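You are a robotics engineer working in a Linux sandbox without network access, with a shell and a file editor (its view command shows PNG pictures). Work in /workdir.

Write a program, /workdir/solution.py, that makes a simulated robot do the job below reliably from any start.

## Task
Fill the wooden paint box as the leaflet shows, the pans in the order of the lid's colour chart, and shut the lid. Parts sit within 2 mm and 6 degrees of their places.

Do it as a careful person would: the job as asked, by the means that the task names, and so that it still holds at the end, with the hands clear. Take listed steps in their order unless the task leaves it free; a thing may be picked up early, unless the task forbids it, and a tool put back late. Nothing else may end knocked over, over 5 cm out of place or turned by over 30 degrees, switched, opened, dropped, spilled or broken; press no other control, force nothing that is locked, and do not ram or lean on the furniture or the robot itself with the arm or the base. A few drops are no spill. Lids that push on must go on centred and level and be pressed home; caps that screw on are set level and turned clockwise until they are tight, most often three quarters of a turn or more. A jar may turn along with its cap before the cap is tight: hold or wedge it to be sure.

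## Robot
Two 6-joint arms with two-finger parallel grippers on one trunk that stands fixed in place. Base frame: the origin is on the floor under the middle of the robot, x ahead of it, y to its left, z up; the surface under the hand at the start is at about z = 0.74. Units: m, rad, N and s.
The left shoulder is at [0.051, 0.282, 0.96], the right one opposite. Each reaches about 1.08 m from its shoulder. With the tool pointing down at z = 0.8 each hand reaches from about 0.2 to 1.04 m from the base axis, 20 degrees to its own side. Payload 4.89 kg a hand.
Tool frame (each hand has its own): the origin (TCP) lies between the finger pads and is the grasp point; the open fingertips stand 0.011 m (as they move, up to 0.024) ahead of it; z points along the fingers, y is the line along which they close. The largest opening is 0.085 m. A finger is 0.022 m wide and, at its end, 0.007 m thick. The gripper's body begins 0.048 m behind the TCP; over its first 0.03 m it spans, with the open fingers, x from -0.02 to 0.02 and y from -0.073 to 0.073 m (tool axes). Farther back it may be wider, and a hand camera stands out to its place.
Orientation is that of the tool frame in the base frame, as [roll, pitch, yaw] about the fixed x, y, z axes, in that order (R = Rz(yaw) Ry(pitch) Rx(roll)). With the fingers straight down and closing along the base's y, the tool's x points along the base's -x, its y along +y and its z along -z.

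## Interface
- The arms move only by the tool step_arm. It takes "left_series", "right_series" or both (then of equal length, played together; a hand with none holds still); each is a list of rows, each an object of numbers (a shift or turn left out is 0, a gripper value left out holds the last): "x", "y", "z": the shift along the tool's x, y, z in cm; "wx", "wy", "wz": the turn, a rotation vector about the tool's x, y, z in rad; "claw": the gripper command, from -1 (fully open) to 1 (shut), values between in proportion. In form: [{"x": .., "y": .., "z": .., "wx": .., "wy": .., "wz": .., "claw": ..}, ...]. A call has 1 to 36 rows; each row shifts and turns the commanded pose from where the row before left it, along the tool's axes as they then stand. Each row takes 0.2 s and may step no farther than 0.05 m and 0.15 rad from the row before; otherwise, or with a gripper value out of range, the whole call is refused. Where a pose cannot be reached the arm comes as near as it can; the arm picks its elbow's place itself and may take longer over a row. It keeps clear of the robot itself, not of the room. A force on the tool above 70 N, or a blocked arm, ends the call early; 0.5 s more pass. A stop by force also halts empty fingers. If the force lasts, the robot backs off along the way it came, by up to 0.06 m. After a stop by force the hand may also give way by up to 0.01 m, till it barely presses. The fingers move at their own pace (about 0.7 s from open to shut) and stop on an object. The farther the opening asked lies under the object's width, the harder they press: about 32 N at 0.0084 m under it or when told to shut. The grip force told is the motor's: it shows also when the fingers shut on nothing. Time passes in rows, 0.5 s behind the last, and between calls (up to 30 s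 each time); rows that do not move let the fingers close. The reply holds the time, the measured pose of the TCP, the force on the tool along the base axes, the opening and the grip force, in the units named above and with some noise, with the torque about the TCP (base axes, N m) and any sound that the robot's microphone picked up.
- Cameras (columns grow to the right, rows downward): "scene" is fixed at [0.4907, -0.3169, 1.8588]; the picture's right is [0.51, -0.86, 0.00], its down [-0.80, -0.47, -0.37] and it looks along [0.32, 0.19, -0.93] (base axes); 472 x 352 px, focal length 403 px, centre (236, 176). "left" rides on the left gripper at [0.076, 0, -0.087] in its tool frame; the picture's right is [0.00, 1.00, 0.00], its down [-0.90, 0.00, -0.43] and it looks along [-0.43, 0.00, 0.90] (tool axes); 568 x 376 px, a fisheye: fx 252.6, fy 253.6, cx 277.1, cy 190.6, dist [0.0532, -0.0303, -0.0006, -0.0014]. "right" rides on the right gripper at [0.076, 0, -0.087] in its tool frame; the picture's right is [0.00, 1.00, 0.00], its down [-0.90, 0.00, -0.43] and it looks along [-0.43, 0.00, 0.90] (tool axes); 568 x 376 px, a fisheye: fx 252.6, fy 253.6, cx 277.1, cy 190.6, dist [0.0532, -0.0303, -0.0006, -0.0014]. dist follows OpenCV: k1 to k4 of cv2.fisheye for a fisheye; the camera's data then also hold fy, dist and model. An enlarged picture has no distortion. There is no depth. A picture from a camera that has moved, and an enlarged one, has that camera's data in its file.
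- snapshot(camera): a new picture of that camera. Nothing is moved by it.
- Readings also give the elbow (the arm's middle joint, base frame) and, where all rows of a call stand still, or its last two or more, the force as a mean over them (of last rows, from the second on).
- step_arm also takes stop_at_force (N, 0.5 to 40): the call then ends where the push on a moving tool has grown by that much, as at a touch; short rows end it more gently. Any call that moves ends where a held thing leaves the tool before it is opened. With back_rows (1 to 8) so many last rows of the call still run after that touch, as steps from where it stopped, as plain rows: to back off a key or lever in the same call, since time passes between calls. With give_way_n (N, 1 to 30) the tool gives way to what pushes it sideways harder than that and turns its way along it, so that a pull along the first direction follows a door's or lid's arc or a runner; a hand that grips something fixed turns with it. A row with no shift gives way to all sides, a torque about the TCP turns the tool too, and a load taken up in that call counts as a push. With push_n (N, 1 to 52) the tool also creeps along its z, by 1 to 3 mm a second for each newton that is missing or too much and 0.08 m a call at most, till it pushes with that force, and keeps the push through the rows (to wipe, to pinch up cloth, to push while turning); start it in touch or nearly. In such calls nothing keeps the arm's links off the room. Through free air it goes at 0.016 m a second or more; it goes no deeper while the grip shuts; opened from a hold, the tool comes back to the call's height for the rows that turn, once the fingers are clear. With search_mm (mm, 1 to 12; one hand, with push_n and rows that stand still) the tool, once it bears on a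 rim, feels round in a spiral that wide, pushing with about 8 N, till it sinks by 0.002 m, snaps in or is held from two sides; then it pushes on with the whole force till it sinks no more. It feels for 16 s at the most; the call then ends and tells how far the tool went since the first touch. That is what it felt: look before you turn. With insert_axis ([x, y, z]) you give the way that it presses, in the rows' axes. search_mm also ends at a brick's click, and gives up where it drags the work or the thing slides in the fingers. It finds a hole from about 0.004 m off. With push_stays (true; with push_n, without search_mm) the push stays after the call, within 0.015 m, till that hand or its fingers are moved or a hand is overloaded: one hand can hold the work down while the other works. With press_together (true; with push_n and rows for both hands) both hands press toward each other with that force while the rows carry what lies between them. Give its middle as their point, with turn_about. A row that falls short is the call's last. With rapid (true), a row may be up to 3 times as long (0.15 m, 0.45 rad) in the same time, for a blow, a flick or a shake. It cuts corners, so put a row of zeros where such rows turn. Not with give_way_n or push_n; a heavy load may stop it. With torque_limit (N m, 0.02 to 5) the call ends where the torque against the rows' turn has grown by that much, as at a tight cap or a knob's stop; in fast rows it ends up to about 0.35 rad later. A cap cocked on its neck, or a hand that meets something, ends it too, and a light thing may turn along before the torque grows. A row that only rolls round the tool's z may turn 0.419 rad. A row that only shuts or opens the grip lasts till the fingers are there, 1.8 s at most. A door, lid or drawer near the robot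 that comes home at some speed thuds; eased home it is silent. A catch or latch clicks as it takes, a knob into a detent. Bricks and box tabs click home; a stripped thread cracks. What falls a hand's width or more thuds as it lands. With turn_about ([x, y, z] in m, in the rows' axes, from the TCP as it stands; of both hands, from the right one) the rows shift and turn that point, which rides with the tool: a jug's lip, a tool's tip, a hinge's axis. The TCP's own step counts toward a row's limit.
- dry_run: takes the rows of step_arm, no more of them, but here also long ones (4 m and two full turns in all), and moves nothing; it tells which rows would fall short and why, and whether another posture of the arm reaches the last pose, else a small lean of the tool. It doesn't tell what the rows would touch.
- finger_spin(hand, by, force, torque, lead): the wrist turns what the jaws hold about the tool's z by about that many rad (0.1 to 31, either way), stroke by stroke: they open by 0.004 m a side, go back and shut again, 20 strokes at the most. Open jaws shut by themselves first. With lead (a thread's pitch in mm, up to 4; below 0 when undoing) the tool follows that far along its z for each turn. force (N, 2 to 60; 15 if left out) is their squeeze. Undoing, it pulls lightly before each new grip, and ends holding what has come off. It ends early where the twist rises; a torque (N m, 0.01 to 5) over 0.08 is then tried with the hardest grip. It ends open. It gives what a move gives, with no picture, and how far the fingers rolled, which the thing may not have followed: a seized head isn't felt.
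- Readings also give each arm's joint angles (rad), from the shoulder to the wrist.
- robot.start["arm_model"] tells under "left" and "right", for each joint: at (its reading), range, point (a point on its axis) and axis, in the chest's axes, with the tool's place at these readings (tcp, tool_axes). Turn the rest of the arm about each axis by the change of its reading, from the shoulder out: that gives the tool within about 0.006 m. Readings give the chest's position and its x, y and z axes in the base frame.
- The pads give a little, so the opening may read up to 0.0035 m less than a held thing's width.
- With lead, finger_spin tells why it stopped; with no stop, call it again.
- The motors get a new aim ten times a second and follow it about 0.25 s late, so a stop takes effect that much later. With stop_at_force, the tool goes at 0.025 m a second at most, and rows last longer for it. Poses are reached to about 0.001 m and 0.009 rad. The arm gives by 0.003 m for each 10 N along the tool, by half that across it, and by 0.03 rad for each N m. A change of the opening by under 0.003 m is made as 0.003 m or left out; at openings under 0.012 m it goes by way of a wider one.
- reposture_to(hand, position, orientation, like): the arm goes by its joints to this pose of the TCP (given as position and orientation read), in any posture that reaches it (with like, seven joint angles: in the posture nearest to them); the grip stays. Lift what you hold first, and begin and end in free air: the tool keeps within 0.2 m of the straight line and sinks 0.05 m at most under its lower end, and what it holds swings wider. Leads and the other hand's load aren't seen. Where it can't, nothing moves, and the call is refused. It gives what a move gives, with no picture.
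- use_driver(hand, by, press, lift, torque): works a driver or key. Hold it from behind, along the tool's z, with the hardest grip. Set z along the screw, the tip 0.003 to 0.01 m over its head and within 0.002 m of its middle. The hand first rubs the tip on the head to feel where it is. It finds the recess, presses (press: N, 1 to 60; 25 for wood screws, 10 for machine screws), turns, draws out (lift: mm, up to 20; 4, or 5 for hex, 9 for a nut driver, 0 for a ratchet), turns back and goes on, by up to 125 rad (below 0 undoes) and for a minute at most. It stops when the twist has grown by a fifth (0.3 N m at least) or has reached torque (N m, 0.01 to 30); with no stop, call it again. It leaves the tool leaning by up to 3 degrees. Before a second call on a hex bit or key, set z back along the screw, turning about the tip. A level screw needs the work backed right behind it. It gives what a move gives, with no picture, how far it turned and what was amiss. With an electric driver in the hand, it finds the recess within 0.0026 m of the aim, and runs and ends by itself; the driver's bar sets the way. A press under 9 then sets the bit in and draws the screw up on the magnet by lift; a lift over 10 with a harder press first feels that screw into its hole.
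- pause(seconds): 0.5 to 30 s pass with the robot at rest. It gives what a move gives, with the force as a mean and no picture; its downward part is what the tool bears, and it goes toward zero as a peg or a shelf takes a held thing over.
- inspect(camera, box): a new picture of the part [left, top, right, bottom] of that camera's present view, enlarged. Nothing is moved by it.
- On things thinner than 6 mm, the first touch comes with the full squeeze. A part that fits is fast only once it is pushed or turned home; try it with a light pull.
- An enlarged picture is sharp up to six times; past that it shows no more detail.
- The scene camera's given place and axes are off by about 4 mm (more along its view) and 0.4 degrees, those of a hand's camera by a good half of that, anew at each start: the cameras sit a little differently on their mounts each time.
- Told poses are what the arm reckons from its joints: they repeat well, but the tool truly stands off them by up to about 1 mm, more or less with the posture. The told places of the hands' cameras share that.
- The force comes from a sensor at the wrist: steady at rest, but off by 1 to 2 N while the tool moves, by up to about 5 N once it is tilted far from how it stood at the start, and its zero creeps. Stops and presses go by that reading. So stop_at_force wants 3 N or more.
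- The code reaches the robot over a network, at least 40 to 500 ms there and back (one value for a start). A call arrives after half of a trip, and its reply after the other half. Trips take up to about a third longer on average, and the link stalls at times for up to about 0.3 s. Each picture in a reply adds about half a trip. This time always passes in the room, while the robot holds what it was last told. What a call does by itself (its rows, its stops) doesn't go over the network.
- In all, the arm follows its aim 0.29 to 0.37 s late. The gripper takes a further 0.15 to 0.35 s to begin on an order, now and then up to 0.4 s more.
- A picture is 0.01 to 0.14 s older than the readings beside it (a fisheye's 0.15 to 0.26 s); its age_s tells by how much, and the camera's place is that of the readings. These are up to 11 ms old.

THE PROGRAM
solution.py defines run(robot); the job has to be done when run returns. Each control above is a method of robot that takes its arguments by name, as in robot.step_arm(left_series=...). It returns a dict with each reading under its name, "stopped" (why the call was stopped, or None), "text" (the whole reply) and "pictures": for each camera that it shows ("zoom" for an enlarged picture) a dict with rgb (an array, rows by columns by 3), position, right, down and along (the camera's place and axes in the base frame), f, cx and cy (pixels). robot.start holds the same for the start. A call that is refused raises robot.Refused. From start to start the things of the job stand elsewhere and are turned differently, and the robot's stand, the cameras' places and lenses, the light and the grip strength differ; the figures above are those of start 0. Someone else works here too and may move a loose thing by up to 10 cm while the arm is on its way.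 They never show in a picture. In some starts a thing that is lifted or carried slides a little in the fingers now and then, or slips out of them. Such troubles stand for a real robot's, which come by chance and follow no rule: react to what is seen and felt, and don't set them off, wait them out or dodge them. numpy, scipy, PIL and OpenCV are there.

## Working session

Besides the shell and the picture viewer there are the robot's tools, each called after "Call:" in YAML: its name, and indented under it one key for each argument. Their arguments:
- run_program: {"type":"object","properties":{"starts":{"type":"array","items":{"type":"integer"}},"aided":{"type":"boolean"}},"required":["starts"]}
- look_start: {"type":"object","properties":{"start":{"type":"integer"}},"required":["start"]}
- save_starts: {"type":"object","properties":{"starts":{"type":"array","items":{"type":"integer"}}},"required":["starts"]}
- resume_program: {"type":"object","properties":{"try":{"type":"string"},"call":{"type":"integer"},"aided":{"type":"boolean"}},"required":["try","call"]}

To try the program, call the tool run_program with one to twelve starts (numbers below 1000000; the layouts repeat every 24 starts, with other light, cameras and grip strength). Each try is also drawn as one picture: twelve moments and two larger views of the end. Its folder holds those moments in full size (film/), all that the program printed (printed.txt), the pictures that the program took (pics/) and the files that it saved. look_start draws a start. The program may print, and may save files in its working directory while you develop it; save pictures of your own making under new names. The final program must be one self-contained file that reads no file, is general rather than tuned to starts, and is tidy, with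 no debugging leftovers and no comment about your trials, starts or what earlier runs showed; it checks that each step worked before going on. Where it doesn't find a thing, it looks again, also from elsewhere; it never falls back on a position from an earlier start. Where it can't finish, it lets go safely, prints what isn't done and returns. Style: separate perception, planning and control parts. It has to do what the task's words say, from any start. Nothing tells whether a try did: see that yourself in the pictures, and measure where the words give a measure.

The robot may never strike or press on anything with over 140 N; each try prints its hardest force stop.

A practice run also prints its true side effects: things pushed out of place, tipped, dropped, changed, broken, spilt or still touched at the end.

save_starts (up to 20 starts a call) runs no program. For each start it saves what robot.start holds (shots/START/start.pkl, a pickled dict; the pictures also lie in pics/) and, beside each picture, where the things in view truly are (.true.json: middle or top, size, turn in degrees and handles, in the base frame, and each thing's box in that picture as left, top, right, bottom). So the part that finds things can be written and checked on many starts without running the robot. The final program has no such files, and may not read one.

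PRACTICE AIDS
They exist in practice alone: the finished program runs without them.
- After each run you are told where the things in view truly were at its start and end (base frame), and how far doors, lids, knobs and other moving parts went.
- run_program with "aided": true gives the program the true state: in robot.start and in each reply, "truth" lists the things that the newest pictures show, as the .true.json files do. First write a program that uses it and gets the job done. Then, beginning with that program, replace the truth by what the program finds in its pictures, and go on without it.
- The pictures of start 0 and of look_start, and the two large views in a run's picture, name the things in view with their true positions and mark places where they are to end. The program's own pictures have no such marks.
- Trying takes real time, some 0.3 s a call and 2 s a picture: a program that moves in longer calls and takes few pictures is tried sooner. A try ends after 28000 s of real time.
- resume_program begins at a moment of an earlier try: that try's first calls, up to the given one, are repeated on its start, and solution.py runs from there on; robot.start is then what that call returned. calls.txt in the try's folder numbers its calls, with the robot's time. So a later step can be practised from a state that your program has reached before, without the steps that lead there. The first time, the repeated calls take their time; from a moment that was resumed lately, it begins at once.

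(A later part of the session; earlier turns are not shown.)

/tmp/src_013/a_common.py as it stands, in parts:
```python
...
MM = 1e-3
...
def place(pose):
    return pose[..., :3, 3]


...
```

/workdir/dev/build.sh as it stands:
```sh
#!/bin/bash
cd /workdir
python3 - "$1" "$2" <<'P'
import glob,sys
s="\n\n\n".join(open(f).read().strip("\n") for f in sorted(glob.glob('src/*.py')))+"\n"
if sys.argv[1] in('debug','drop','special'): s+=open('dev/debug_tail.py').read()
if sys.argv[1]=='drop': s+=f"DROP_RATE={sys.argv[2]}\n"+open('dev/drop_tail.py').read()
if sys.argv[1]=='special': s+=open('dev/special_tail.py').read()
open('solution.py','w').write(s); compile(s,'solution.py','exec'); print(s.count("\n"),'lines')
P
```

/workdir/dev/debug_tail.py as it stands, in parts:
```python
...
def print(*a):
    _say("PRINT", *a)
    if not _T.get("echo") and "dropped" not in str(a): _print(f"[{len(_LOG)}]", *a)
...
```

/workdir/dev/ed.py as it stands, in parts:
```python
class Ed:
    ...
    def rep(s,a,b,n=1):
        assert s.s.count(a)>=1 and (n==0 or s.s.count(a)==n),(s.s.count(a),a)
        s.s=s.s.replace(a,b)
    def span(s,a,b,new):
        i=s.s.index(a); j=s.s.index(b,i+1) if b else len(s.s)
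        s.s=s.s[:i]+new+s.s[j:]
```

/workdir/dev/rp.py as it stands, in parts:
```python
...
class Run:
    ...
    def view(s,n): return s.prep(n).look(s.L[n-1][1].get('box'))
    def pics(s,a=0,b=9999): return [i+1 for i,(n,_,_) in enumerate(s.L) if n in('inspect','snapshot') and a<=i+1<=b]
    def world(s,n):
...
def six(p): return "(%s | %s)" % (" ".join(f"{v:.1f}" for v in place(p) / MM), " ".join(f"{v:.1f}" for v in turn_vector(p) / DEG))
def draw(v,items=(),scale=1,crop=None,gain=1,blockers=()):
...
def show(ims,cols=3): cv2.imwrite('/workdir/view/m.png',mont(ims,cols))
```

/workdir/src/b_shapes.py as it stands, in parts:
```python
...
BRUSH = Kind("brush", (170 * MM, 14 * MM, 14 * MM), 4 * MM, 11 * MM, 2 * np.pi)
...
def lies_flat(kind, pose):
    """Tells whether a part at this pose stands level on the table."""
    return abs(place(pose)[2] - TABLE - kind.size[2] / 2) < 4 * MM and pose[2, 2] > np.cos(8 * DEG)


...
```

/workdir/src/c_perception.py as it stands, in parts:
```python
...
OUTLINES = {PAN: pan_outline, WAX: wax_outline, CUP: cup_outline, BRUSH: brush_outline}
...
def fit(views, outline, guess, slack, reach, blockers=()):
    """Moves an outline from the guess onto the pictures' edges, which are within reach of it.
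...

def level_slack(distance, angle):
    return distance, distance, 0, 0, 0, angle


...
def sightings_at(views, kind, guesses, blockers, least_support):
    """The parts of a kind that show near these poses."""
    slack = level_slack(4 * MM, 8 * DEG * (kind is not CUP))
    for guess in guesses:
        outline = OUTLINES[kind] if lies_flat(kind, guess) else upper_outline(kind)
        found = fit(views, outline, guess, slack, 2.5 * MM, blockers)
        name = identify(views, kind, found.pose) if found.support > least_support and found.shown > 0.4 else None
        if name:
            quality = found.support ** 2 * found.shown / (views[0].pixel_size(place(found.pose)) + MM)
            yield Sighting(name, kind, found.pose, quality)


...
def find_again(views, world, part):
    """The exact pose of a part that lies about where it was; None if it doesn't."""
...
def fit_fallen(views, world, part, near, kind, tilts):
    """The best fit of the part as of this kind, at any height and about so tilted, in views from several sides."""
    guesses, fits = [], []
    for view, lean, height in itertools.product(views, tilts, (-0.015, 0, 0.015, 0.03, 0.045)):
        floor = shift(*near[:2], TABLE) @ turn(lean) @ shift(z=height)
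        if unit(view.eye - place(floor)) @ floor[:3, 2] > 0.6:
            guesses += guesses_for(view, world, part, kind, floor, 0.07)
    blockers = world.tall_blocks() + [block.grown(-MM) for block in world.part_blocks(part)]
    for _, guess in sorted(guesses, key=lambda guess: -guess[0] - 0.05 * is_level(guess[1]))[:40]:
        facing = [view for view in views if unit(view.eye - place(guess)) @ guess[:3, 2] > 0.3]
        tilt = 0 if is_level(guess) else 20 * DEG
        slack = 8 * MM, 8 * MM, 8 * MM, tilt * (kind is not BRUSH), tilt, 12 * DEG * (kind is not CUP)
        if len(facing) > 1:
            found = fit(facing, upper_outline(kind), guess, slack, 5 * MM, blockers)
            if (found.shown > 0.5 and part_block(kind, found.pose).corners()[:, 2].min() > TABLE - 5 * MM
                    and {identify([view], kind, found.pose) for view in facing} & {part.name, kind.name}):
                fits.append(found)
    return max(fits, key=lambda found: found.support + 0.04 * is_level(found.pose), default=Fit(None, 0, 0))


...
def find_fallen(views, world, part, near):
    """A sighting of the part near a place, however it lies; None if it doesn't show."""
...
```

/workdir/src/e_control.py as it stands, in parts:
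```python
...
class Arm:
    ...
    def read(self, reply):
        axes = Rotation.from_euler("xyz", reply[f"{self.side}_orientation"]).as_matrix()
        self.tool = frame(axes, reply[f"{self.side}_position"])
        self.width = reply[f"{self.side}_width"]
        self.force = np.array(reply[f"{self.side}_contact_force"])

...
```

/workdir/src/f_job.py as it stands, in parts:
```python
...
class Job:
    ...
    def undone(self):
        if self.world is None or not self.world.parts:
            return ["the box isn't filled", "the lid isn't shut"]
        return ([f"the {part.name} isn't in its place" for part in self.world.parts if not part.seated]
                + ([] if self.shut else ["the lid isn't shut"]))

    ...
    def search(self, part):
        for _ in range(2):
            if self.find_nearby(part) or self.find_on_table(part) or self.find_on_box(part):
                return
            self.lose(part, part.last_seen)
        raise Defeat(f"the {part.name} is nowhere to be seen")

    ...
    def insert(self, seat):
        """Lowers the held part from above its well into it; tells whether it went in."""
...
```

```bash
cd /workdir && cat dev/rp.py dev/t6.py dev/debug_tail.py dev/special_tail.py dev/drop_tail.py; ls runs
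```

```text
"""Offline helpers: load a run's views, replay a run."""
import pickle,glob,os,sys,time
from PIL import Image
for _f in sorted(glob.glob('/workdir/src/*.py')): exec(compile(open(_f).read(),_f,'exec'))
np.set_printoptions(precision=3,suppress=True,linewidth=200)
sys.path.insert(0,'/workdir/dev');from mont import mont
def load(run):
    run=glob.glob(f'/workdir/runs/{run}')[0]
    L=pickle.load(open(run+'/log.pkl','rb'));F=sorted(f for f in glob.glob(run+'/pics/*.png') if '/000_' not in f);k=0
    for n,a,r in L:
        for c,p in r['pictures'].items():
            if n=='start': p['file']=f'{run}/pics/000_{c}.png'
            else: p['file']=F[k] if k<len(F) else None;k+=1
    return L
def filled(r):
    return dict(r,pictures={c:dict(p,rgb=np.array(Image.open(p['file']).convert('RGB'))) for c,p in r['pictures'].items()})
class Fake:
    Refused=ValueError
    def __init__(s,L): s.L=L;s.i=1;s.start=filled(L[0][2])
    def __getattr__(s,name):
        def call(**k):
            n,a,r=s.L[s.i];s.i+=1
            assert n==name and set(a)==set(k),('diverged',s.i,n,name,list(a),list(k))
            return filled(r)
        return call
class Run:
    def __init__(s,name):
        s.L=load(name);s.f=Fake(s.L);s.arms={h:Arm(s.f,h) for h in SIDES};s.trace=open(glob.glob(f'/workdir/runs/{name}')[0]+'/trace.txt').read().split('\n')
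        for i,(n,a,r) in enumerate(s.L):
            if n=='inspect' and a['box']==Arm.FINGERS: s.prep(i+1).calibrate()
    def prep(s,n):
        a=s.L[n-1][1];arm=s.arms[a['camera']]
        arm.read([r for m,_,r in s.L[:n] if m in('step_arm','start')][-1]);s.f.i=n-1;return arm
    def view(s,n): return s.prep(n).look(s.L[n-1][1].get('box'))
    def pics(s,a=0,b=9999): return [i+1 for i,(n,_,_) in enumerate(s.L) if n in('inspect','snapshot') and a<=i+1<=b]
    def world(s,n):
        import re
        box=None;seated=set()
        for l in s.trace:
            m=re.match(r'\[(\d+) ',l)
            if not m or int(m[1])>n: continue
            q=re.search(r'(?:find_box|fit_box).* (\S+),(\S+),(\S+)@(\S+)$',l)
            if q: box=shift(*(float(q[i])*MM for i in(1,2,3)))@turn(float(q[4])*DEG*Z)
            q=re.search(r'(?:sits_well|fit_seated) (.*) True',l)
            if q: seated.add(q[1])
        W=World(.45,1.25,-.8,shift(1.3,-.9,TABLE),box)
        for nm,k,w in [(c+' pan',PAN,w) for c,w in zip(PAINTS,PAN_WELLS)]+[(k.name,k,w) for k,w in OTHER_WELLS.items()]:
            W.parts.append(Part(nm,k,shift(*w,k.size[2]/2-k.well_depth),None,None,nm in seated))
        return W
def six(p): return "(%s | %s)" % (" ".join(f"{v:.1f}" for v in place(p) / MM), " ".join(f"{v:.1f}" for v in turn_vector(p) / DEG))
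def draw(v,items=(),scale=1,crop=None,gain=1,blockers=()):
    im=cv2.resize(np.clip(v.rgb*gain,0,255).astype(np.uint8)[...,::-1],None,fx=scale,fy=scale,interpolation=cv2.INTER_CUBIC)
    for outline,pose in items:
        tol=max(.45*MM,1.4*v.pixel_size(place(pose)))
        for g in outline(apply(inverse(pose),v.eye)):
            P,A,O=find_edges(v,pose,g,1.5*tol,blockers)
            for p,o in zip(v.project(apply(pose,P)),O):
                cv2.circle(im,tuple(np.round((p+.5)*scale-.5).astype(int).tolist()),1,(0,255,0) if abs(o)<tol else (0,0,255),-1)
    if crop is not None:
        c=(v.project(crop[0])*scale).astype(int);w,h=crop[1:];x=max(0,min(c[0]-w//2,im.shape[1]-w));y=max(0,min(c[1]-h//2,im.shape[0]-h));im=im[y:y+h,x:x+w]
    return im
def show(ims,cols=3): cv2.imwrite('/workdir/view/m.png',mont(ims,cols))
"""find_fallen on the three views after each DROP."""
exec(open('/workdir/dev/rp.py').read())
import re
ims=[]
_ff=fit_fallen
def fit_fallen(*a):
    t=time.time();r=_ff(*a);print('   ',np.array(a[3].size)/MM,f'{r.support:.2f} {r.shown:.2f}',r.pose is not None and (place(r.pose)/MM).round(1),r.pose is not None and round(np.arccos(r.pose[2,2])/DEG),f'{time.time()-t:.1f}s');return r
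for arg in sys.argv[1:]:
    name,n=arg.split(':');n=int(n);R=Run(name);W=R.world(n)
    l=[l for l in R.trace if 'DROP' in l and int(l[1:].split()[0])<n][-1];print(l)
    p=[p for p in W.parts if 'DROP '+p.name in l][0]
    l=[l for l in R.trace if 'SEARCH' in l and int(l[1:].split()[0])<n][-1];near=np.array(l.split('[')[-1][:-1].split(),float)
    V=[R.view(k) for k in R.pics(0,n) if R.L[k-1][0]=='snapshot'][-3:]
    for v in V: print('  parts',[(s.name,(place(s.pose)/MM).round().tolist()) for s in find_parts(v,W) if length(place(s.pose)-near)<.13],'likely',likely_places(v,W,p))
    s=find_fallen(V,W,p,near)
    if s:
        print('  ->',np.array(s.kind.size)/MM,six(s.pose))
        for v in V: ims.append(draw(v,[(upper_outline(s.kind),s.pose),(lambda e:[edges([line([0,0,s.kind.size[2]/2],[.02,0,s.kind.size[2]/2],Y)],'white')],s.pose)],3,(place(s.pose),400,240)))
show(ims,3)


# ======== debug harness (development builds only) ========
import pickle as _pickle, time as _time, traceback as _tb
_LOG, _T = [], {"t": 0.0, "truth": {}}
_LINES = []
def _say(*a):
    _LINES.append(f"[{len(_LOG)} {_T['t']:.0f}s] " + " ".join(str(x) for x in a))
    if _T.get("echo"): _print(_LINES[-1])
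_print = print
def print(*a):
    _say("PRINT", *a)
    if not _T.get("echo") and "dropped" not in str(a): _print(f"[{len(_LOG)}]", *a)
def _six(p):
    return "(%s | %s)" % (" ".join(f"{v:.1f}" for v in place(p) / MM), " ".join(f"{v:.1f}" for v in turn_vector(p) / DEG))
class _Recorder:
    def __init__(self, robot):
        self._r, self.start, self.Refused = robot, robot.start, robot.Refused
        self._keep("start", {}, robot.start)
    def _keep(self, name, args, reply):
        r = dict(reply)
        r["pictures"] = {c: {k: v for k, v in p.items() if k != "rgb"} for c, p in (reply.get("pictures") or {}).items()}
        _LOG.append((name, args, r))
        _T["t"] = reply.get("t", _T["t"])
        for t in reply.get("truth") or []:
            _T["truth"][t["name"]] = t
        if reply.get("stopped"): _say("STOP", reply["stopped"][11:70])
        for l in (reply.get("text") or "").split("\n"):
            if l.startswith("heard"): _say(l)
    def __getattr__(self, name):
        def call(**args):
            reply = getattr(self._r, name)(**args)
            self._keep(name, args, reply)
            if _T["t"] > 2500 or _T.get("search") and len(_LOG) > _T["search"] + 40: raise RuntimeError("debug abort")
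            return reply
        return call
_FITS = []
_fit = fit
def fit(*a, **k):
    r = _fit(*a, **k); _FITS.append((a, r)); del _FITS[:-60]; return r
def _trace(owner, name, show):
    old = owner[name] if isinstance(owner, dict) else getattr(owner, name)
    def new(*a, **k):
        del _FITS[:]
        r = old(*a, **k)
        _say(name, show(r, *a))
        if _T.get("hook"): _T["hook"](name, a, r)
        return r
    owner.__setitem__(name, new) if isinstance(owner, dict) else setattr(owner, name, new)
def _before(owner, name, show):
    old = getattr(owner, name)
    def new(*a, **k):
        _say(name.upper(), show(*a))
        return old(*a, **k)
    setattr(owner, name, new)
def _sup(): return "sup " + " ".join(f"{r.support:.2f}" for _, r in _FITS[:2]) + (f" max {max(r.support for _, r in _FITS):.2f}" if len(_FITS) > 2 else "")
def _xy(p): return f"{place(p)[0]/MM:.1f},{place(p)[1]/MM:.1f},{place(p)[2]/MM:.1f}@{heading(p)/DEG:.1f}"
_G = globals()
_trace(_G, "calibrated_mount", lambda r, v, w: _sup() + (" None" if r is None else _six(inverse(inverse(v.tool) @ v.pose) @ r)))
_trace(_G, "find_box", lambda r, *a: r is not None and _xy(r))
_trace(_G, "read_chart", lambda r, *a: "usual" if r == list(PAINTS) else r)
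_trace(_G, "fit_box", lambda r, v, w, *a: _sup() + (" None" if r is None else " " + _six(inverse(w.box) @ r) + " " + _xy(r)))
_trace(_G, "fit_held", lambda r, v, k, g: _sup() + (" None" if r is None else " " + _six(inverse(g) @ r)))
def _true(p):
    T = _T["truth"]; t = [t for n, t in T.items() if n.endswith(p.name)]; b = T.get("wooden paint box")
    if not t or not b: return ""
    return " true " + str(np.round((apply(inverse(shift(*b["centre"][:2], BOX_TOP) @ turn(heading(_T["box"]) * Z)), t[0]["centre"]) - place(p.seat)) / MM, 1))
_trace(_G, "fit_seated", lambda r, v, w, b, p: _T.update(box=b) or f"{p.name} {r is not None} " + _sup() + " " + _six(inverse(b @ p.seat) @ _FITS[0][1].pose) + _true(p))
_trace(_G, "lid_angle", lambda r, *a: f"{r and r/DEG} " + _sup())
_trace(_G, "distinct", lambda r, *a: "; ".join(f"{s.name} {_xy(s.pose)} q{s.quality:.0f}" for s in r))
_before(Job, "pick", lambda j, p, t: f"{p.name} {t.side} tilt {np.arccos(-t.grasp.tool[2,2])/DEG:.0f} w{t.grasp.width/MM:.0f} o{t.grasp.opening/MM:.0f} {'right' if t.grasp.righting else 'fetch' if t.spot is not None else ''}")
_before(Job, "release", lambda j, p: p is not None and f"off {_six(inverse(p @ j.held[1].tool) @ j.rig.arm.tool)} w {j.rig.arm.width/MM:.1f} F {j.rig.arm.force}")
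_before(Job, "lead_lid", lambda j, g: f"{j.world.lid/DEG:.0f} -> {g/DEG:.0f}")
_before(Job, "search", lambda j, p: _T.update(search=len(_LOG)) or f"{p.name} {p.last_seen.round(3)}")
_trace(Job, "search", lambda r, j, p: _T.update(search=0) or _xy(p.pose))
_trace(_G, "find_fallen", lambda r, *a: (_sup() if _FITS else "") + (" None" if r is None else f" {np.array(r.kind.size)/MM} q{r.quality:.2f} {_xy(r.pose)} tilt {np.arccos(min(r.pose[2,2],1))/DEG:.0f}"))
_trace(Arm, "wiggle_down", lambda r, a: " / ".join(l for l in _LOG[-1][2]["text"].split("\n") if not l.startswith(("left_", "right_", "chest", "t:", "left j", "right j"))))
_run = run
def run(robot):
    t = _time.process_time()
    try:
        _run(_Recorder(robot))
    except Exception:
        print(_tb.format_exc()[-25 if 'debug abort' in _tb.format_exc() else -700:])
    finally:
        if not _T.get("echo"):
            _pickle.dump(_LOG, open("log.pkl", "wb"))
            open("trace.txt", "w").write("\n".join(_LINES) + "\n")
        _print(f"cpu {_time.process_time() - t:.0f}s sim {_T['t']:.0f}s calls {len(_LOG)}")
_before(Job, "drag_out", lambda j, p: f"{p.name} PRINT")
_before(Job, "search_box", lambda j: "PRINT")

# ---- puts parts in awkward places on purpose, to practise the recovery ----
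_RNG = np.random.default_rng()
_SPECIAL = {"brush": [shift(-.014, -.093, -.004), shift(.02, -.042, .009), shift(.0, -.1, .018) @ turn(50 * DEG * Z), shift(-0.02, 0.0, .018) @ turn(25 * DEG * Z)],
            "red pan": [shift(0.0, 0.072, 0.01) @ turn(np.pi / 2 * Z)], "blue pan": [shift(0.02, -0.099, 0.0) @ turn(np.pi / 2 * Z)]}
_FAKE = set()
_put_in = Job.put_in
Job.put_in = lambda job, part: part.name not in ("green pan", "brown pan", "black pan", "brush") or _put_in(job, part)
Job.TRIES = 50
_seat = Job.seat
def _seat_special(job, part, seat):
    W, arm = job.world, job.rig.arm
    if _SPECIAL.get(part.name):
        target = W.box @ _SPECIAL[part.name].pop(0)
        if part.kind is not BRUSH: target = nearest_alike(part.kind, target, W.box @ seat @ turn(0.1 * Z))
        job.carry(shift(z=0.015) @ target)
        arm.feel([target @ job.held.grasp.tool], 5)
        job.release(None)
        job.lose(part, place(target))
        _T["truth"].clear()
        arm.robot.snapshot(camera=arm.side)
        t = [t for n, t in _T["truth"].items() if n.endswith(part.name)]
        _say("DROP", part.name, "to", t and (np.round(apply(inverse(W.box), t[0]["centre"]) / MM), "abs", t[0]["centre"], "yaw", t[0].get("yaw"), "tilt", t[0]["tilt"]))
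        raise Setback("dropped")
    if part.name in _FAKE:
        _FAKE.remove(part.name)
        a = _RNG.uniform(np.pi, 2 * np.pi); r = _RNG.uniform(0.02, 0.1); w = _RNG.uniform(-.3, .3)
        _say("PRINT fake", round(r * np.cos(a), 3), round(r * np.sin(a), 3), round(w, 2))
        W.box = W.box @ shift(r * np.cos(a), r * np.sin(a)) @ turn(w * Z)
    if part.kind is BRUSH:
        job.carry(W.box @ seat)
        raise Defeat("test")
    return _seat(job, part, seat)
Job.seat = _seat_special

# ---- lets parts go on purpose, to practise the recovery ----
_RNG = np.random.default_rng()
_move = Arm.move
_carry = Job.carry
_DROPS = {}
def _carry_dropping(job, target):
    part, grasp = job.held[:2]; W, arm = job.world, job.rig.arm
    _DROPS[part.name] = _DROPS.get(part.name, 0)
    if _DROPS[part.name] < DROP_RATE[part.kind.name[:3]] and place(target)[2] > BOX_TOP - 3 * MM and _RNG.random() < DROP_RATE[part.kind.name[:3]]:
        _DROPS[part.name] += 1
        _T["drop"], _T["world"], _T["job"] = part, W, job
    try: return _carry(job, target)
    finally: _T["drop"] = None
Job.carry = _carry_dropping
def _move_dropping(arm, tools, widths=(), most_shift=Arm.MOST_SHIFT):
    part = _T.get("drop")
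    if not part: return _move(arm, tools, widths, most_shift)
    W = _T["world"]; P = place(np.array(tools)) * [1, 1, 0] + 0.75 * Z
    near = np.min([b.distance(P) for b in [BOX.moved(W.box)] + W.part_blocks()], axis=0) < 0.01
    weight = 0.002 + near * (length(np.diff(P, axis=0, prepend=P[:1])) > 0.003)
    k = _RNG.choice(len(tools), p=weight / weight.sum())
    arm.path = np.array([arm.tool, *tools])
    arm.play(arm.rows(tools[:k + 3], [None] * max(k - 1, 0) + [arm.width + 6 * MM], most_shift))
    arm.robot.pause(seconds=1)
    _T["truth"].clear()
    arm.robot.snapshot(camera=arm.side)
    t = [t for n, t in _T["truth"].items() if n.endswith(part.name)]
    _say("DROP", part.name, "from", np.round(apply(inverse(W.box), place(tools[k])) / MM), "to", t and (np.round(apply(inverse(W.box), t[0]["centre"]) / MM), "abs", t[0]["centre"], "yaw", t[0].get("yaw"), "tilt", t[0]["tilt"]))
    raise Setback("dropped")
Arm.move = _move_dropping
003_start22
004_start15
005_start2
006_start2
007_start7
008_start7
009_start5
010_start2
010_start5
010_start6
010_start9
011_start0
011_start1
011_start3
011_start4
012_start10
012_start11
012_start12
012_start14
012_start19
012_start3
012_start4
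012_start7
013_start16
013_start17
013_start2
013_start20
013_start5
013_start8
014_start16
014_start17
014_start20
014_start8
015_start17
015_start18
015_start20
016_start17
016_start18
016_start20
017_start17
017_start20
```

```bash
cd /workdir && export OMP_NUM_THREADS=1 OPENBLAS_NUM_THREADS=1 && awk -F'[][ ]' '$2>=130 && $2<=160' runs/017_start17/trace.txt | cut -c1-220; echo; awk -F'[][ ]' '$2>=144 && $2<=182' runs/017_start20/trace.txt | cut -c1-220
cat > /tmp/a.py <<'E'
exec(open('/workdir/dev/rp.py').read())
ims=[]
for name,a,b,tr in (('017_start17',136,146,(0.929,-0.256,0.758)),('017_start20',149,158,(0.702,-0.026,0.768))):
    R=Run(name)
    print([(k,R.L[k-1][0]) for k in R.pics(a,b)])
    for k in R.pics(a,b)[:4]:
        v=R.view(k); ims.append(draw(v,[],2 if v.fisheye is not None else 1,(np.array(tr),480,360)))
show(ims,4)
E
python3 /tmp/a.py
```

```text
[135 390s] RELEASE False
[138 393s] DROP brush to (array([  24., -131.,   -4.]), 'abs', [0.929, -0.256, 0.758], 'yaw', -60.0, 'tilt', 82)
[138 393s] PRINT Trying again: dropped.
[138 393s] SEARCH brush [ 0.898 -0.232  0.78 ]
[144 407s] find_fallen sup 0.46 0.45 max 0.56 None
[146 439s] distinct purple pan 730.5,-289.6,748.0@164.8 q453; teal pan 766.3,-359.8,748.0@12.8 q332; orange pan 696.0,-371.7,748.0@131.5 q303
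[146 439s] distinct None 925.2,-255.9,769.0@57.1 q1
[152 458s] find_fallen sup 0.44 0.30 max 0.58 None
[154 491s] distinct 
[154 491s] distinct 
[156 497s] distinct 
[156 497s] distinct None 933.2,-258.5,769.0@62.9 q1

[147 473s] RELEASE False
[150 477s] DROP brush to (array([   6., -105.,    6.]), 'abs', [0.702, -0.026, 0.768], 'yaw', 51.0, 'tilt', 87)
[150 477s] PRINT Trying again: dropped.
[150 477s] SEARCH brush [ 0.707 -0.02   0.78 ]
[156 490s] find_fallen sup 0.48 0.48 max 0.57 None
[158 524s] distinct water cup 699.5,-185.4,751.0@-0.0 q478; wax block 848.2,157.0,747.0@59.8 q292; yellow pan 768.1,141.7,748.0@173.4 q186
[158 524s] distinct None 703.8,-26.8,769.0@-40.0 q1
[164 544s] find_fallen sup 0.52 0.49 max 0.60 None
[166 577s] distinct water cup 698.5,-187.2,751.0@0.0 q424; wax block 846.1,154.3,747.0@59.8 q278
[166 577s] distinct None 702.9,-29.1,769.0@-40.0 q1
[173 601s] find_fallen sup 0.48 0.52 max 0.60 [170.  14.  14.] q0.60 703.3,-25.9,767.6@-40.2 tilt 9
[173 601s] search 703.3,-25.9,767.6@-40.2
[176 636s] distinct 
[176 636s] PRINT Trying again: the brush isn't where it was.
[176 636s] SEARCH brush [ 0.703 -0.026  0.768]
[182 651s] find_fallen sup 0.51 0.53 max 0.62 [170.  14.  14.] q0.62 703.1,-26.0,767.2@-39.8 tilt 6
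[182 651s] search 703.1,-26.0,767.2@-39.8
[(138, 'snapshot'), (140, 'snapshot'), (142, 'snapshot'), (144, 'snapshot'), (146, 'snapshot')]
[(150, 'snapshot'), (152, 'snapshot'), (154, 'snapshot'), (156, 'snapshot'), (158, 'snapshot')]
```

View /workdir/view/m.png

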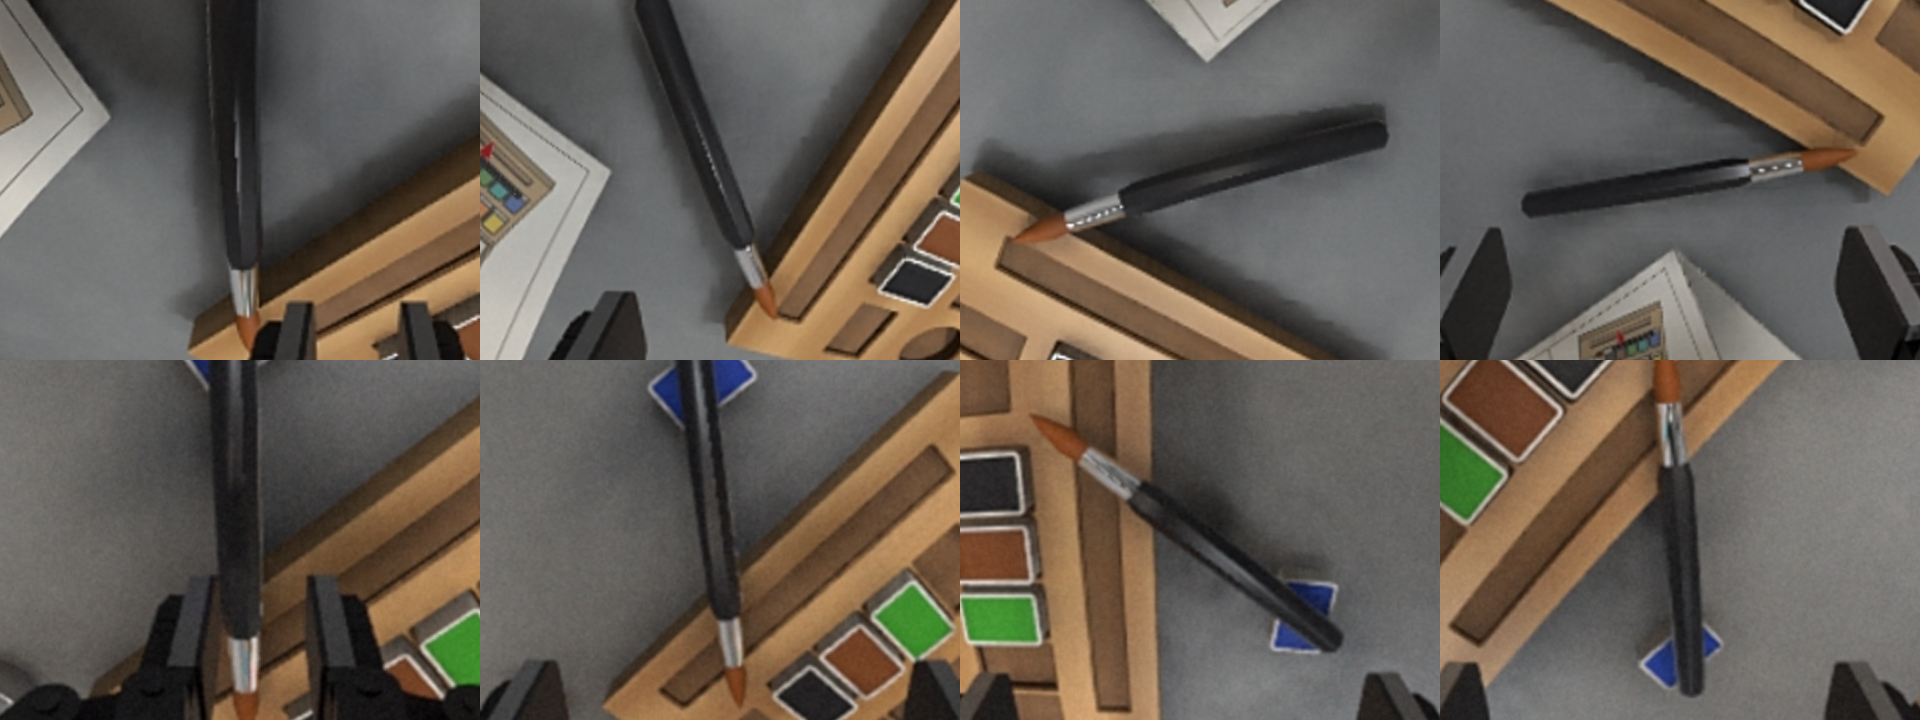

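```bash
cd /workdir && export OMP_NUM_THREADS=1 OPENBLAS_NUM_THREADS=1 && grep -h "find_fallen\|DROP brush" runs/01[3-7]*/trace.txt -H | grep -A1 "DROP brush" | grep -v '^--' | cut -c6-200
cat > /tmp/a.py <<'E'
exec(open('/workdir/dev/rp.py').read())
ims=[]
_u=upper_outline
for name,n,tr in (('017_start17',144,(0.898,-0.232,0.758)),('017_start20',156,(0.702,-0.026,0.768))):
    R=Run(name);W=R.world(n);p=W.parts[-1]
    V=[R.view(k) for k in R.pics(0,n)][-3:]
    for o in (_u,lambda k:OUTLINES[k]):
        upper_outline=o
        t=time.time();s=find_fallen(V,W,p,np.array(tr));print(s and (s.quality,six(s.pose)),time.time()-t)
    for v in V: ims.append(draw(v,[(OUTLINES[BRUSH],s.pose)],2.5,(place(s.pose),600,450)))
show(ims,3)
E
python3 /tmp/a.py
```

```text
014_start16/trace.txt:[525 1399s] DROP brush from [-19. -81.  64.] to (array([ -56., -166.,  -15.]), 'abs', [0.856, -0.037, 0.747], 'yaw', -107.0, 'tilt', 90)
014_start16/trace.txt:[538 1426s] DROP brush from [ -3. -62.  52.] to (array([-10., -81.,   7.]), 'abs', [0.904, 0.047, 0.769], 'yaw', -92.0, 'tilt', 90)
014_start16/trace.txt:[546 1446s] find_fallen sup 0.86 0.86 max 0.87 [170.  14.  14.] q0.87 903.9,46.8,769.0@-2.0 tilt 0
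014_start16/trace.txt:[556 1492s] DROP brush from [ -3. -62.  52.] to (array([-13., -77.,   7.]), 'abs', [0.901, 0.051, 0.769], 'yaw', -91.0, 'tilt', 90)
014_start16/trace.txt:[563 1506s] find_fallen sup 0.79 0.81 max 0.85 [170.  14.  14.] q0.82 901.1,49.7,769.0@-0.3 tilt 0
014_start17/trace.txt:[553 1431s] DROP brush from [-15. -86.  51.] to (array([ -28., -137.,  -15.]), 'abs', [0.879, -0.277, 0.747], 'yaw', -79.0, 'tilt', 90)
014_start17/trace.txt:[566 1454s] DROP brush from [ -7. -81.  51.] to (array([-14., -94., -15.]), 'abs', [0.881, -0.232, 0.747], 'yaw', 68.0, 'tilt', 90)
014_start17/trace.txt:[573 1471s] find_fallen sup 0.63 0.59 max 0.64 [170.  14.  14.] q0.64 881.3,-233.2,747.0@17.1 tilt 0
014_start20/trace.txt:[513 1466s] DROP brush from [ 43. -39.  51.] to (array([ 79., -20.,  16.]), 'abs', [0.792, -0.1, 0.778], 'yaw', 98.0, 'tilt', 90)
014_start20/trace.txt:[522 1492s] find_fallen sup 0.75 0.75 max 0.76 [170.  14.  14.] q0.75 792.0,-101.4,778.3@-89.7 tilt 0
014_start20/trace.txt:[533 1548s] DROP brush from [ 17. -51.  62.] to (array([ 35., -43.,   7.]), 'abs', [0.768, -0.057, 0.769], 'yaw', 154.0, 'tilt', 90)
014_start20/trace.txt:[540 1564s] find_fallen sup 0.78 0.78 max 0.79 [170.  14.  14.] q0.79 769.5,-57.1,769.0@-90.3 tilt 0
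014_start8/trace.txt:[506 1377s] DROP brush from [-13. -94.  51.] to (array([ -24., -131.,  -15.]), 'abs', [0.844, -0.216, 0.747], 'yaw', 82.0, 'tilt', 90)
014_start8/trace.txt:[519 1399s] DROP brush from [  0. -62.  52.] to (array([  -3., -120.,  -15.]), 'abs', [0.863, -0.202, 0.747], 'yaw', -83.0, 'tilt', 90)
014_start8/trace.txt:[526 1416s] find_fallen sup 0.58 0.59 max 0.59 None
014_start8/trace.txt:[538 1466s] DROP brush from [ -3. -62.  52.] to (array([ -2., -78.,   7.]), 'abs', [0.857, -0.16, 0.769], 'yaw', -81.0, 'tilt', 90)
014_start8/trace.txt:[545 1484s] find_fallen sup 0.82 0.86 max 0.88 [170.  14.  14.] q0.87 857.2,-160.7,769.0@9.3 tilt 0
016_start17/trace.txt:[280 612s] DROP brush to (array([-15., -93., -15.]), 'abs', [0.882, -0.229, 0.747], 'yaw', -114.0, 'tilt', 90)
016_start17/trace.txt:[289 635s] find_fallen sup 0.44 0.62 max 0.64 [170.  14.  14.] q0.62 883.1,-230.4,747.0@16.4 tilt 0
016_start18/trace.txt:[339 768s] DROP brush to (array([-15., -93., -15.]), 'abs', [0.768, -0.058, 0.747], 'yaw', -134.0, 'tilt', 90)
016_start18/trace.txt:[356 820s] find_fallen sup 0.61 0.59 max 0.63 [170.  14.  14.] q0.61 767.5,-59.2,747.0@-4.8 tilt 0
016_start20/trace.txt:[294 800s] DROP brush to (array([ -17., -109.,  -15.]), 'abs', [0.7, -0.005, 0.747], 'yaw', 127.0, 'tilt', 90)
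016_start20/trace.txt:[310 854s] find_fallen sup 0.65 0.65 max 0.65 [170.  14.  14.] q0.65 696.7,-6.7,747.0@-101.1 tilt 0
016_start20/trace.txt:[322 914s] DROP brush to (array([ 19., -42.,   7.]), 'abs', [0.766, -0.042, 0.769], 'yaw', 160.0, 'tilt', 90)
016_start20/trace.txt:[328 928s] find_fallen sup 0.78 0.31 max 0.78 [170.  14.  14.] q0.78 767.1,-42.5,769.0@-91.6 tilt 0
017_start17/trace.txt:[81 169s] DROP brush to (array([ -15., -107.,  -15.]), 'abs', [0.885, -0.242, 0.747], 'yaw', -114.0, 'tilt', 90)
017_start17/trace.txt:[90 192s] find_fallen sup 0.70 0.70 max 0.71 [170.  14.  14.] q0.70 885.6,-242.9,747.0@11.4 tilt 0
017_start17/trace.txt:[109 261s] DROP brush to (array([ 21., -42.,   7.]), 'abs', [0.903, -0.17, 0.769], 'yaw', 105.0, 'tilt', 90)
017_start17/trace.txt:[115 277s] find_fallen sup 0.86 0.86 max 0.87 [170.  14.  14.] q0.87 903.1,-170.6,769.0@15.4 tilt 0
017_start17/trace.txt:[138 393s] DROP brush to (array([  24., -131.,   -4.]), 'abs', [0.929, -0.256, 0.758], 'yaw', -60.0, 'tilt', 82)
017_start17/trace.txt:[144 407s] find_fallen sup 0.46 0.45 max 0.56 None
017_start20/trace.txt:[88 215s] DROP brush to (array([-15., -97., -15.]), 'abs', [0.71, -0.005, 0.747], 'yaw', -178.0, 'tilt', 90)
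017_start20/trace.txt:[108 277s] find_fallen sup 0.57 0.57 max 0.60 [170.  14.  14.] q0.60 681.1,-7.3,747.0@-88.4 tilt 0
017_start20/trace.txt:[120 332s] DROP brush to (array([ 20., -42.,   7.]), 'abs', [0.765, -0.04, 0.769], 'yaw', 180.0, 'tilt', 90)
017_start20/trace.txt:[126 349s] find_fallen sup 0.81 0.77 max 0.81 [170.  14.  14.] q0.81 765.9,-40.8,769.0@-91.0 tilt 0
017_start20/trace.txt:[150 477s] DROP brush to (array([   6., -105.,    6.]), 'abs', [0.702, -0.026, 0.768], 'yaw', 51.0, 'tilt', 87)
017_start20/trace.txt:[156 490s] find_fallen sup 0.48 0.48 max 0.57 None
017_start20/trace.txt:[254 1021s] DROP brush to (array([-20.,   0.,  16.]), 'abs', [0.807, 0.0, 0.778], 'yaw', 25.0, 'tilt', 90)
017_start20/trace.txt:[263 1048s] find_fallen sup 0.72 0.75 max 0.76 [170.  14.  14.] q0.75 807.7,-0.5,777.8@-65.7 tilt 0
None 30.940319538116455
(np.float64(0.9466666666666667), '(929.8 -256.1 757.2 | -3.3 -11.4 59.2)') 30.640639543533325
None 35.16590452194214
(np.float64(0.7966666666666666), '(702.7 -27.0 767.3 | -0.1 -3.6 -38.9)') 34.59376788139343
```

View /workdir/view/m.png

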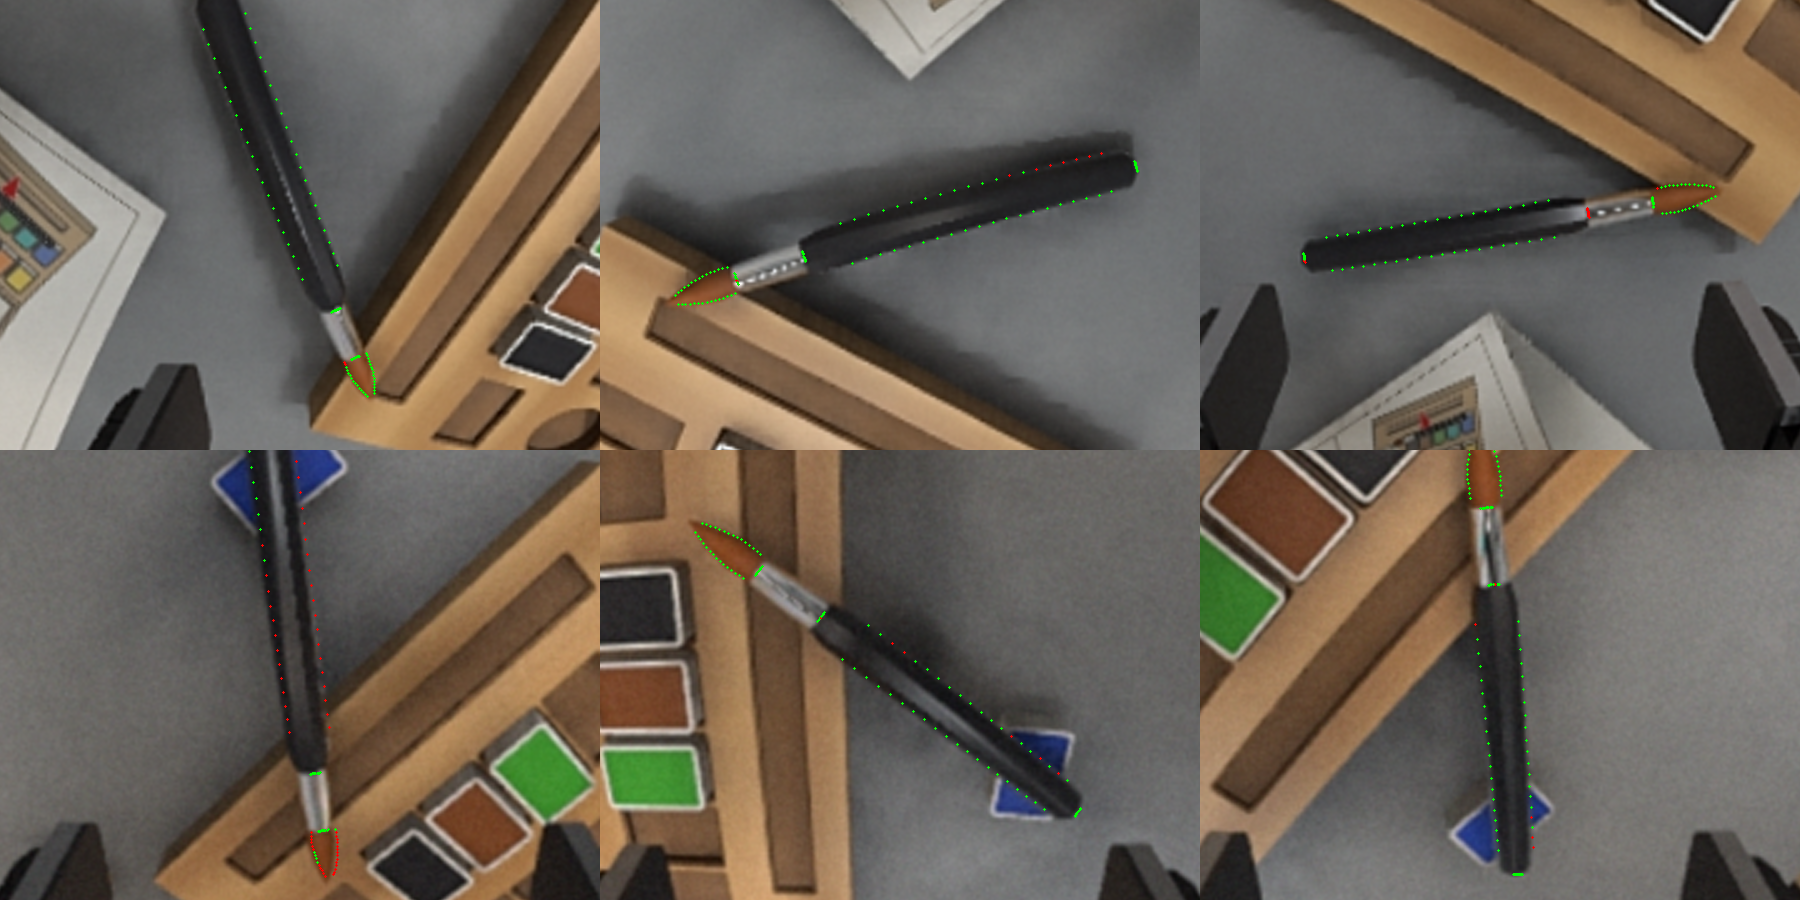

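```bash
cd /workdir && export OMP_NUM_THREADS=1 OPENBLAS_NUM_THREADS=1 && cat dev/ed.py && cat > /tmp/e.py <<'E'
import sys; sys.path.insert(0,'/workdir/dev')
from ed import Ed
with Ed('src/c_perception.py') as e:
    e.rep('''def level_slack(distance, angle):''','''def fit_raised(views, kind, guess, slack, reach, blockers):
    """Fits a part that may lie in a well or on other things. The brush may also reach out over the table."""
    outlines = [upper_outline(kind)] + [brush_outline] * (kind is BRUSH)
    return max((fit(views, outline, guess, slack, reach, blockers) for outline in outlines),
               key=lambda found: found.support)


def level_slack(distance, angle):''')
    e.rep('''        outline = OUTLINES[kind] if lies_flat(kind, guess) else upper_outline(kind)
        found = fit(views, outline, guess, slack, 2.5 * MM, blockers)
''','''        if lies_flat(kind, guess):
            found = fit(views, OUTLINES[kind], guess, slack, 2.5 * MM, blockers)
        else:
            found = fit_raised(views, kind, guess, slack, 2.5 * MM, blockers)
''')
    e.rep("found = fit(facing, upper_outline(kind), guess, slack, 5 * MM, blockers)","found = fit_raised(facing, kind, guess, slack, 5 * MM, blockers)")
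E
python3 /tmp/e.py
cat > /tmp/a.py <<'E'
exec(open('/workdir/dev/rp.py').read())
import re
for arg in sys.argv[1:]:
    name,n=arg.split(':');n=int(n);R=Run(name);W=R.world(n);p=W.parts[-1]
    l=[l for l in R.trace if 'DROP' in l and int(l[1:].split()[0])<n][-1];tr=np.array(eval(re.search(r"'abs', (\[.*?\])",l)[1]))
    V=[R.view(k) for k in R.pics(0,n) if R.L[k-1][0]=='snapshot'][-3:]
    t=time.time();s=find_fallen(V,W,p,tr+[.01,.01,0]);print(arg,tr,s and (round(s.quality,2),six(s.pose)),round(time.time()-t))
    K=[k for k in R.pics(n,n+8) if R.L[k-1][0]=='inspect'][:2]
    if s and len(K)==2:
        p.pose=s.pose;r=find_again([R.view(k) for k in K],W,p);print('    again',K,r is not None and six(r))
E
(python3 /tmp/a.py 017_start20:173 014_start16:546 014_start20:522 014_start8:526 017_start20:108 > /tmp/o1 2>&1 &
python3 /tmp/a.py 017_start20:182 017_start17:115 017_start20:263 016_start18:356 016_start17:289 > /tmp/o2 2>&1; wait); cat /tmp/o1 /tmp/o2
```

```text
class Ed:
    def __init__(s,p): s.p='/workdir/'+p; s.s=open(s.p).read()
    def __enter__(s): return s
    def __exit__(s,t,*a):
        if t is None: open(s.p,'w').write(s.s)
    def rep(s,a,b,n=1):
        assert s.s.count(a)>=1 and (n==0 or s.s.count(a)==n),(s.s.count(a),a)
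        s.s=s.s.replace(a,b)
    def span(s,a,b,new):
        i=s.s.index(a); j=s.s.index(b,i+1) if b else len(s.s)
        s.s=s.s[:i]+new+s.s[j:]
017_start20:173 [ 0.702 -0.026  0.768] (np.float64(0.95), '(702.4 -27.0 767.6 | -8.8 -0.3 -39.2)') 36
    again [175, 176] (702.8 -27.2 767.6 | -8.8 -0.3 -39.3)
014_start16:546 [0.904 0.047 0.769] (np.float64(0.98), '(903.9 47.0 769.0 | -0.0 -0.0 -2.2)') 5
    again [548, 549] (903.5 47.0 769.0 | -0.0 -0.0 -2.2)
014_start20:522 [ 0.792 -0.1    0.778] (np.float64(0.89), '(791.1 -101.2 778.6 | 0.0 0.0 -89.0)') 37
    again [525, 526] (791.5 -100.9 778.6 | 0.0 0.0 -89.2)
014_start8:526 [ 0.863 -0.202  0.747] (np.float64(1.0), '(863.4 -201.7 747.0 | -0.0 0.0 7.1)') 6
    again [530, 531] (863.9 -201.9 747.0 | 0.0 -0.0 7.2)
017_start20:108 [ 0.71  -0.005  0.747] (np.float64(0.99), '(680.2 -7.4 747.0 | -0.0 -0.0 -87.7)') 5
    again [110, 111] (680.1 -6.6 747.0 | 0.0 0.0 -87.7)
017_start20:182 [ 0.702 -0.026  0.768] (np.float64(0.96), '(702.4 -26.8 767.5 | 6.4 -6.1 -38.6)') 36
    again [185, 186] (702.4 -27.5 767.5 | 6.4 -6.1 -38.8)
017_start17:115 [ 0.903 -0.17   0.769] (np.float64(0.88), '(903.1 -170.6 769.0 | -0.0 0.0 15.4)') 35
017_start20:263 [0.807 0.    0.778] (np.float64(0.93), '(807.3 -0.6 778.2 | -0.0 -0.0 -65.2)') 35
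    again [265, 266] (807.5 -1.5 778.2 | -0.0 -0.0 -65.4)
016_start18:356 [ 0.768 -0.058  0.747] (np.float64(0.84), '(767.6 -57.2 747.0 | -0.0 -0.0 -6.3)') 33
016_start17:289 [ 0.882 -0.229  0.747] (np.float64(0.93), '(882.6 -229.1 747.0 | -0.0 0.0 15.3)') 35
```

```bash
cd /workdir && export OMP_NUM_THREADS=1 OPENBLAS_NUM_THREADS=1 && cat > /tmp/e.py <<'E'
import sys; sys.path.insert(0,'/workdir/dev')
from ed import Ed
with Ed('src/f_job.py') as e:
    e.span("def run(robot):",None,'''def attempt(step):
    try:
        step()
    except (Setback, Defeat) as trouble:
        print(f"Giving up: {trouble}.")


def run(robot):
    job = Job(robot)
    try:
        attempt(job.do)
    finally:
        attempt(job.withdraw)
        print("Not done: " + "; ".join(job.undone()) + "." if job.undone() else "The box is filled and shut.")
''')
E
python3 /tmp/e.py; dev/build.sh debug; cat dev/t2.py
```

```text
2197 lines
import time,sys
for f in 'a_common b_shapes c_perception d_planning'.split(): exec(open(f'/workdir/src/{f}.py').read())
exec(open('/workdir/dev/lay.py').read())
def tl(g): return round(np.arccos(-g.tool[2,2])/DEG)
for i in map(int,sys.argv[1:]):
    t=time.time();W=make_world(i);out=[];at={s:parked(s) for s in SIDES}
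    def go(side,goal,w,load=None,wo=None):
        o=[s for s in SIDES if s!=side][0]
        if not np.allclose(at[o],parked(o)):
            if Space(W,o).route(at[o],parked(o),.05) is None: out.append('!PARK')
            at[o]=parked(o)
        r=Space(W,side,wo).route(at[side],goal,w,load);at[side]=goal
        if r is None: out.append('!ROUTE'+('L' if load else ''))
        elif load and max(place(p)[2] for p in r)>.9: out.append('^')
    def do(p,tr):
        tool=p.pose@tr.grasp.tool;go(tr.side,approach(tool)[0],tr.grasp.opening);at[tr.side]=lift(tool,p.kind,p.pose)[-1]
        tg=tr.spot if tr.spot is not None else W.box@tr.seat
        go(tr.side,descent(tg@tr.grasp.tool,p.kind.size[2])[0],tr.grasp.width,part_block(p.kind,inverse(tr.grasp.tool)),p)
        p.pose=tg;p.seated=tr.spot is None
        if tr.spot is not None or tr.cost>3: out.append(('F:' if tr.spot is not None else '')+p.name[:4]+tr.side[0].upper()+str(tl(tr.grasp))+f'w{tr.grasp.width*1000:.0f}c{tr.cost:.0f}')
    def lid(a):
        if a==W.lid: return
        s=next(plan_swings(W,a),None)
        if s is None: out.append('!LID');return
        go(s.side,s.tools[0],s.widths[0]);at[s.side]=s.tools[-1];W.lid=a;out.append(f'LID{a/DEG:.0f}{s.side[0]}{np.arccos(-s.tools[0][2,2])/DEG:.0f}')
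    for p in W.parts:
        a=LID_OPEN if p.pose is None else lid_for(W,p)
        if a and a!=LID_OPEN: lid(a);do(p,plan_transfer(W,p))
    lid(LID_OPEN)
    for p in W.parts:
        if p.pose is None: p.seated=True;continue
        for k in range(2):
            tr=plan_transfer(W,p)
            if tr is None: out.append('!!'+p.name);break
            do(p,tr)
            if p.seated:break
    lid(0)
    print(i,' '.join(out),round(time.time()-t),flush=True)
```

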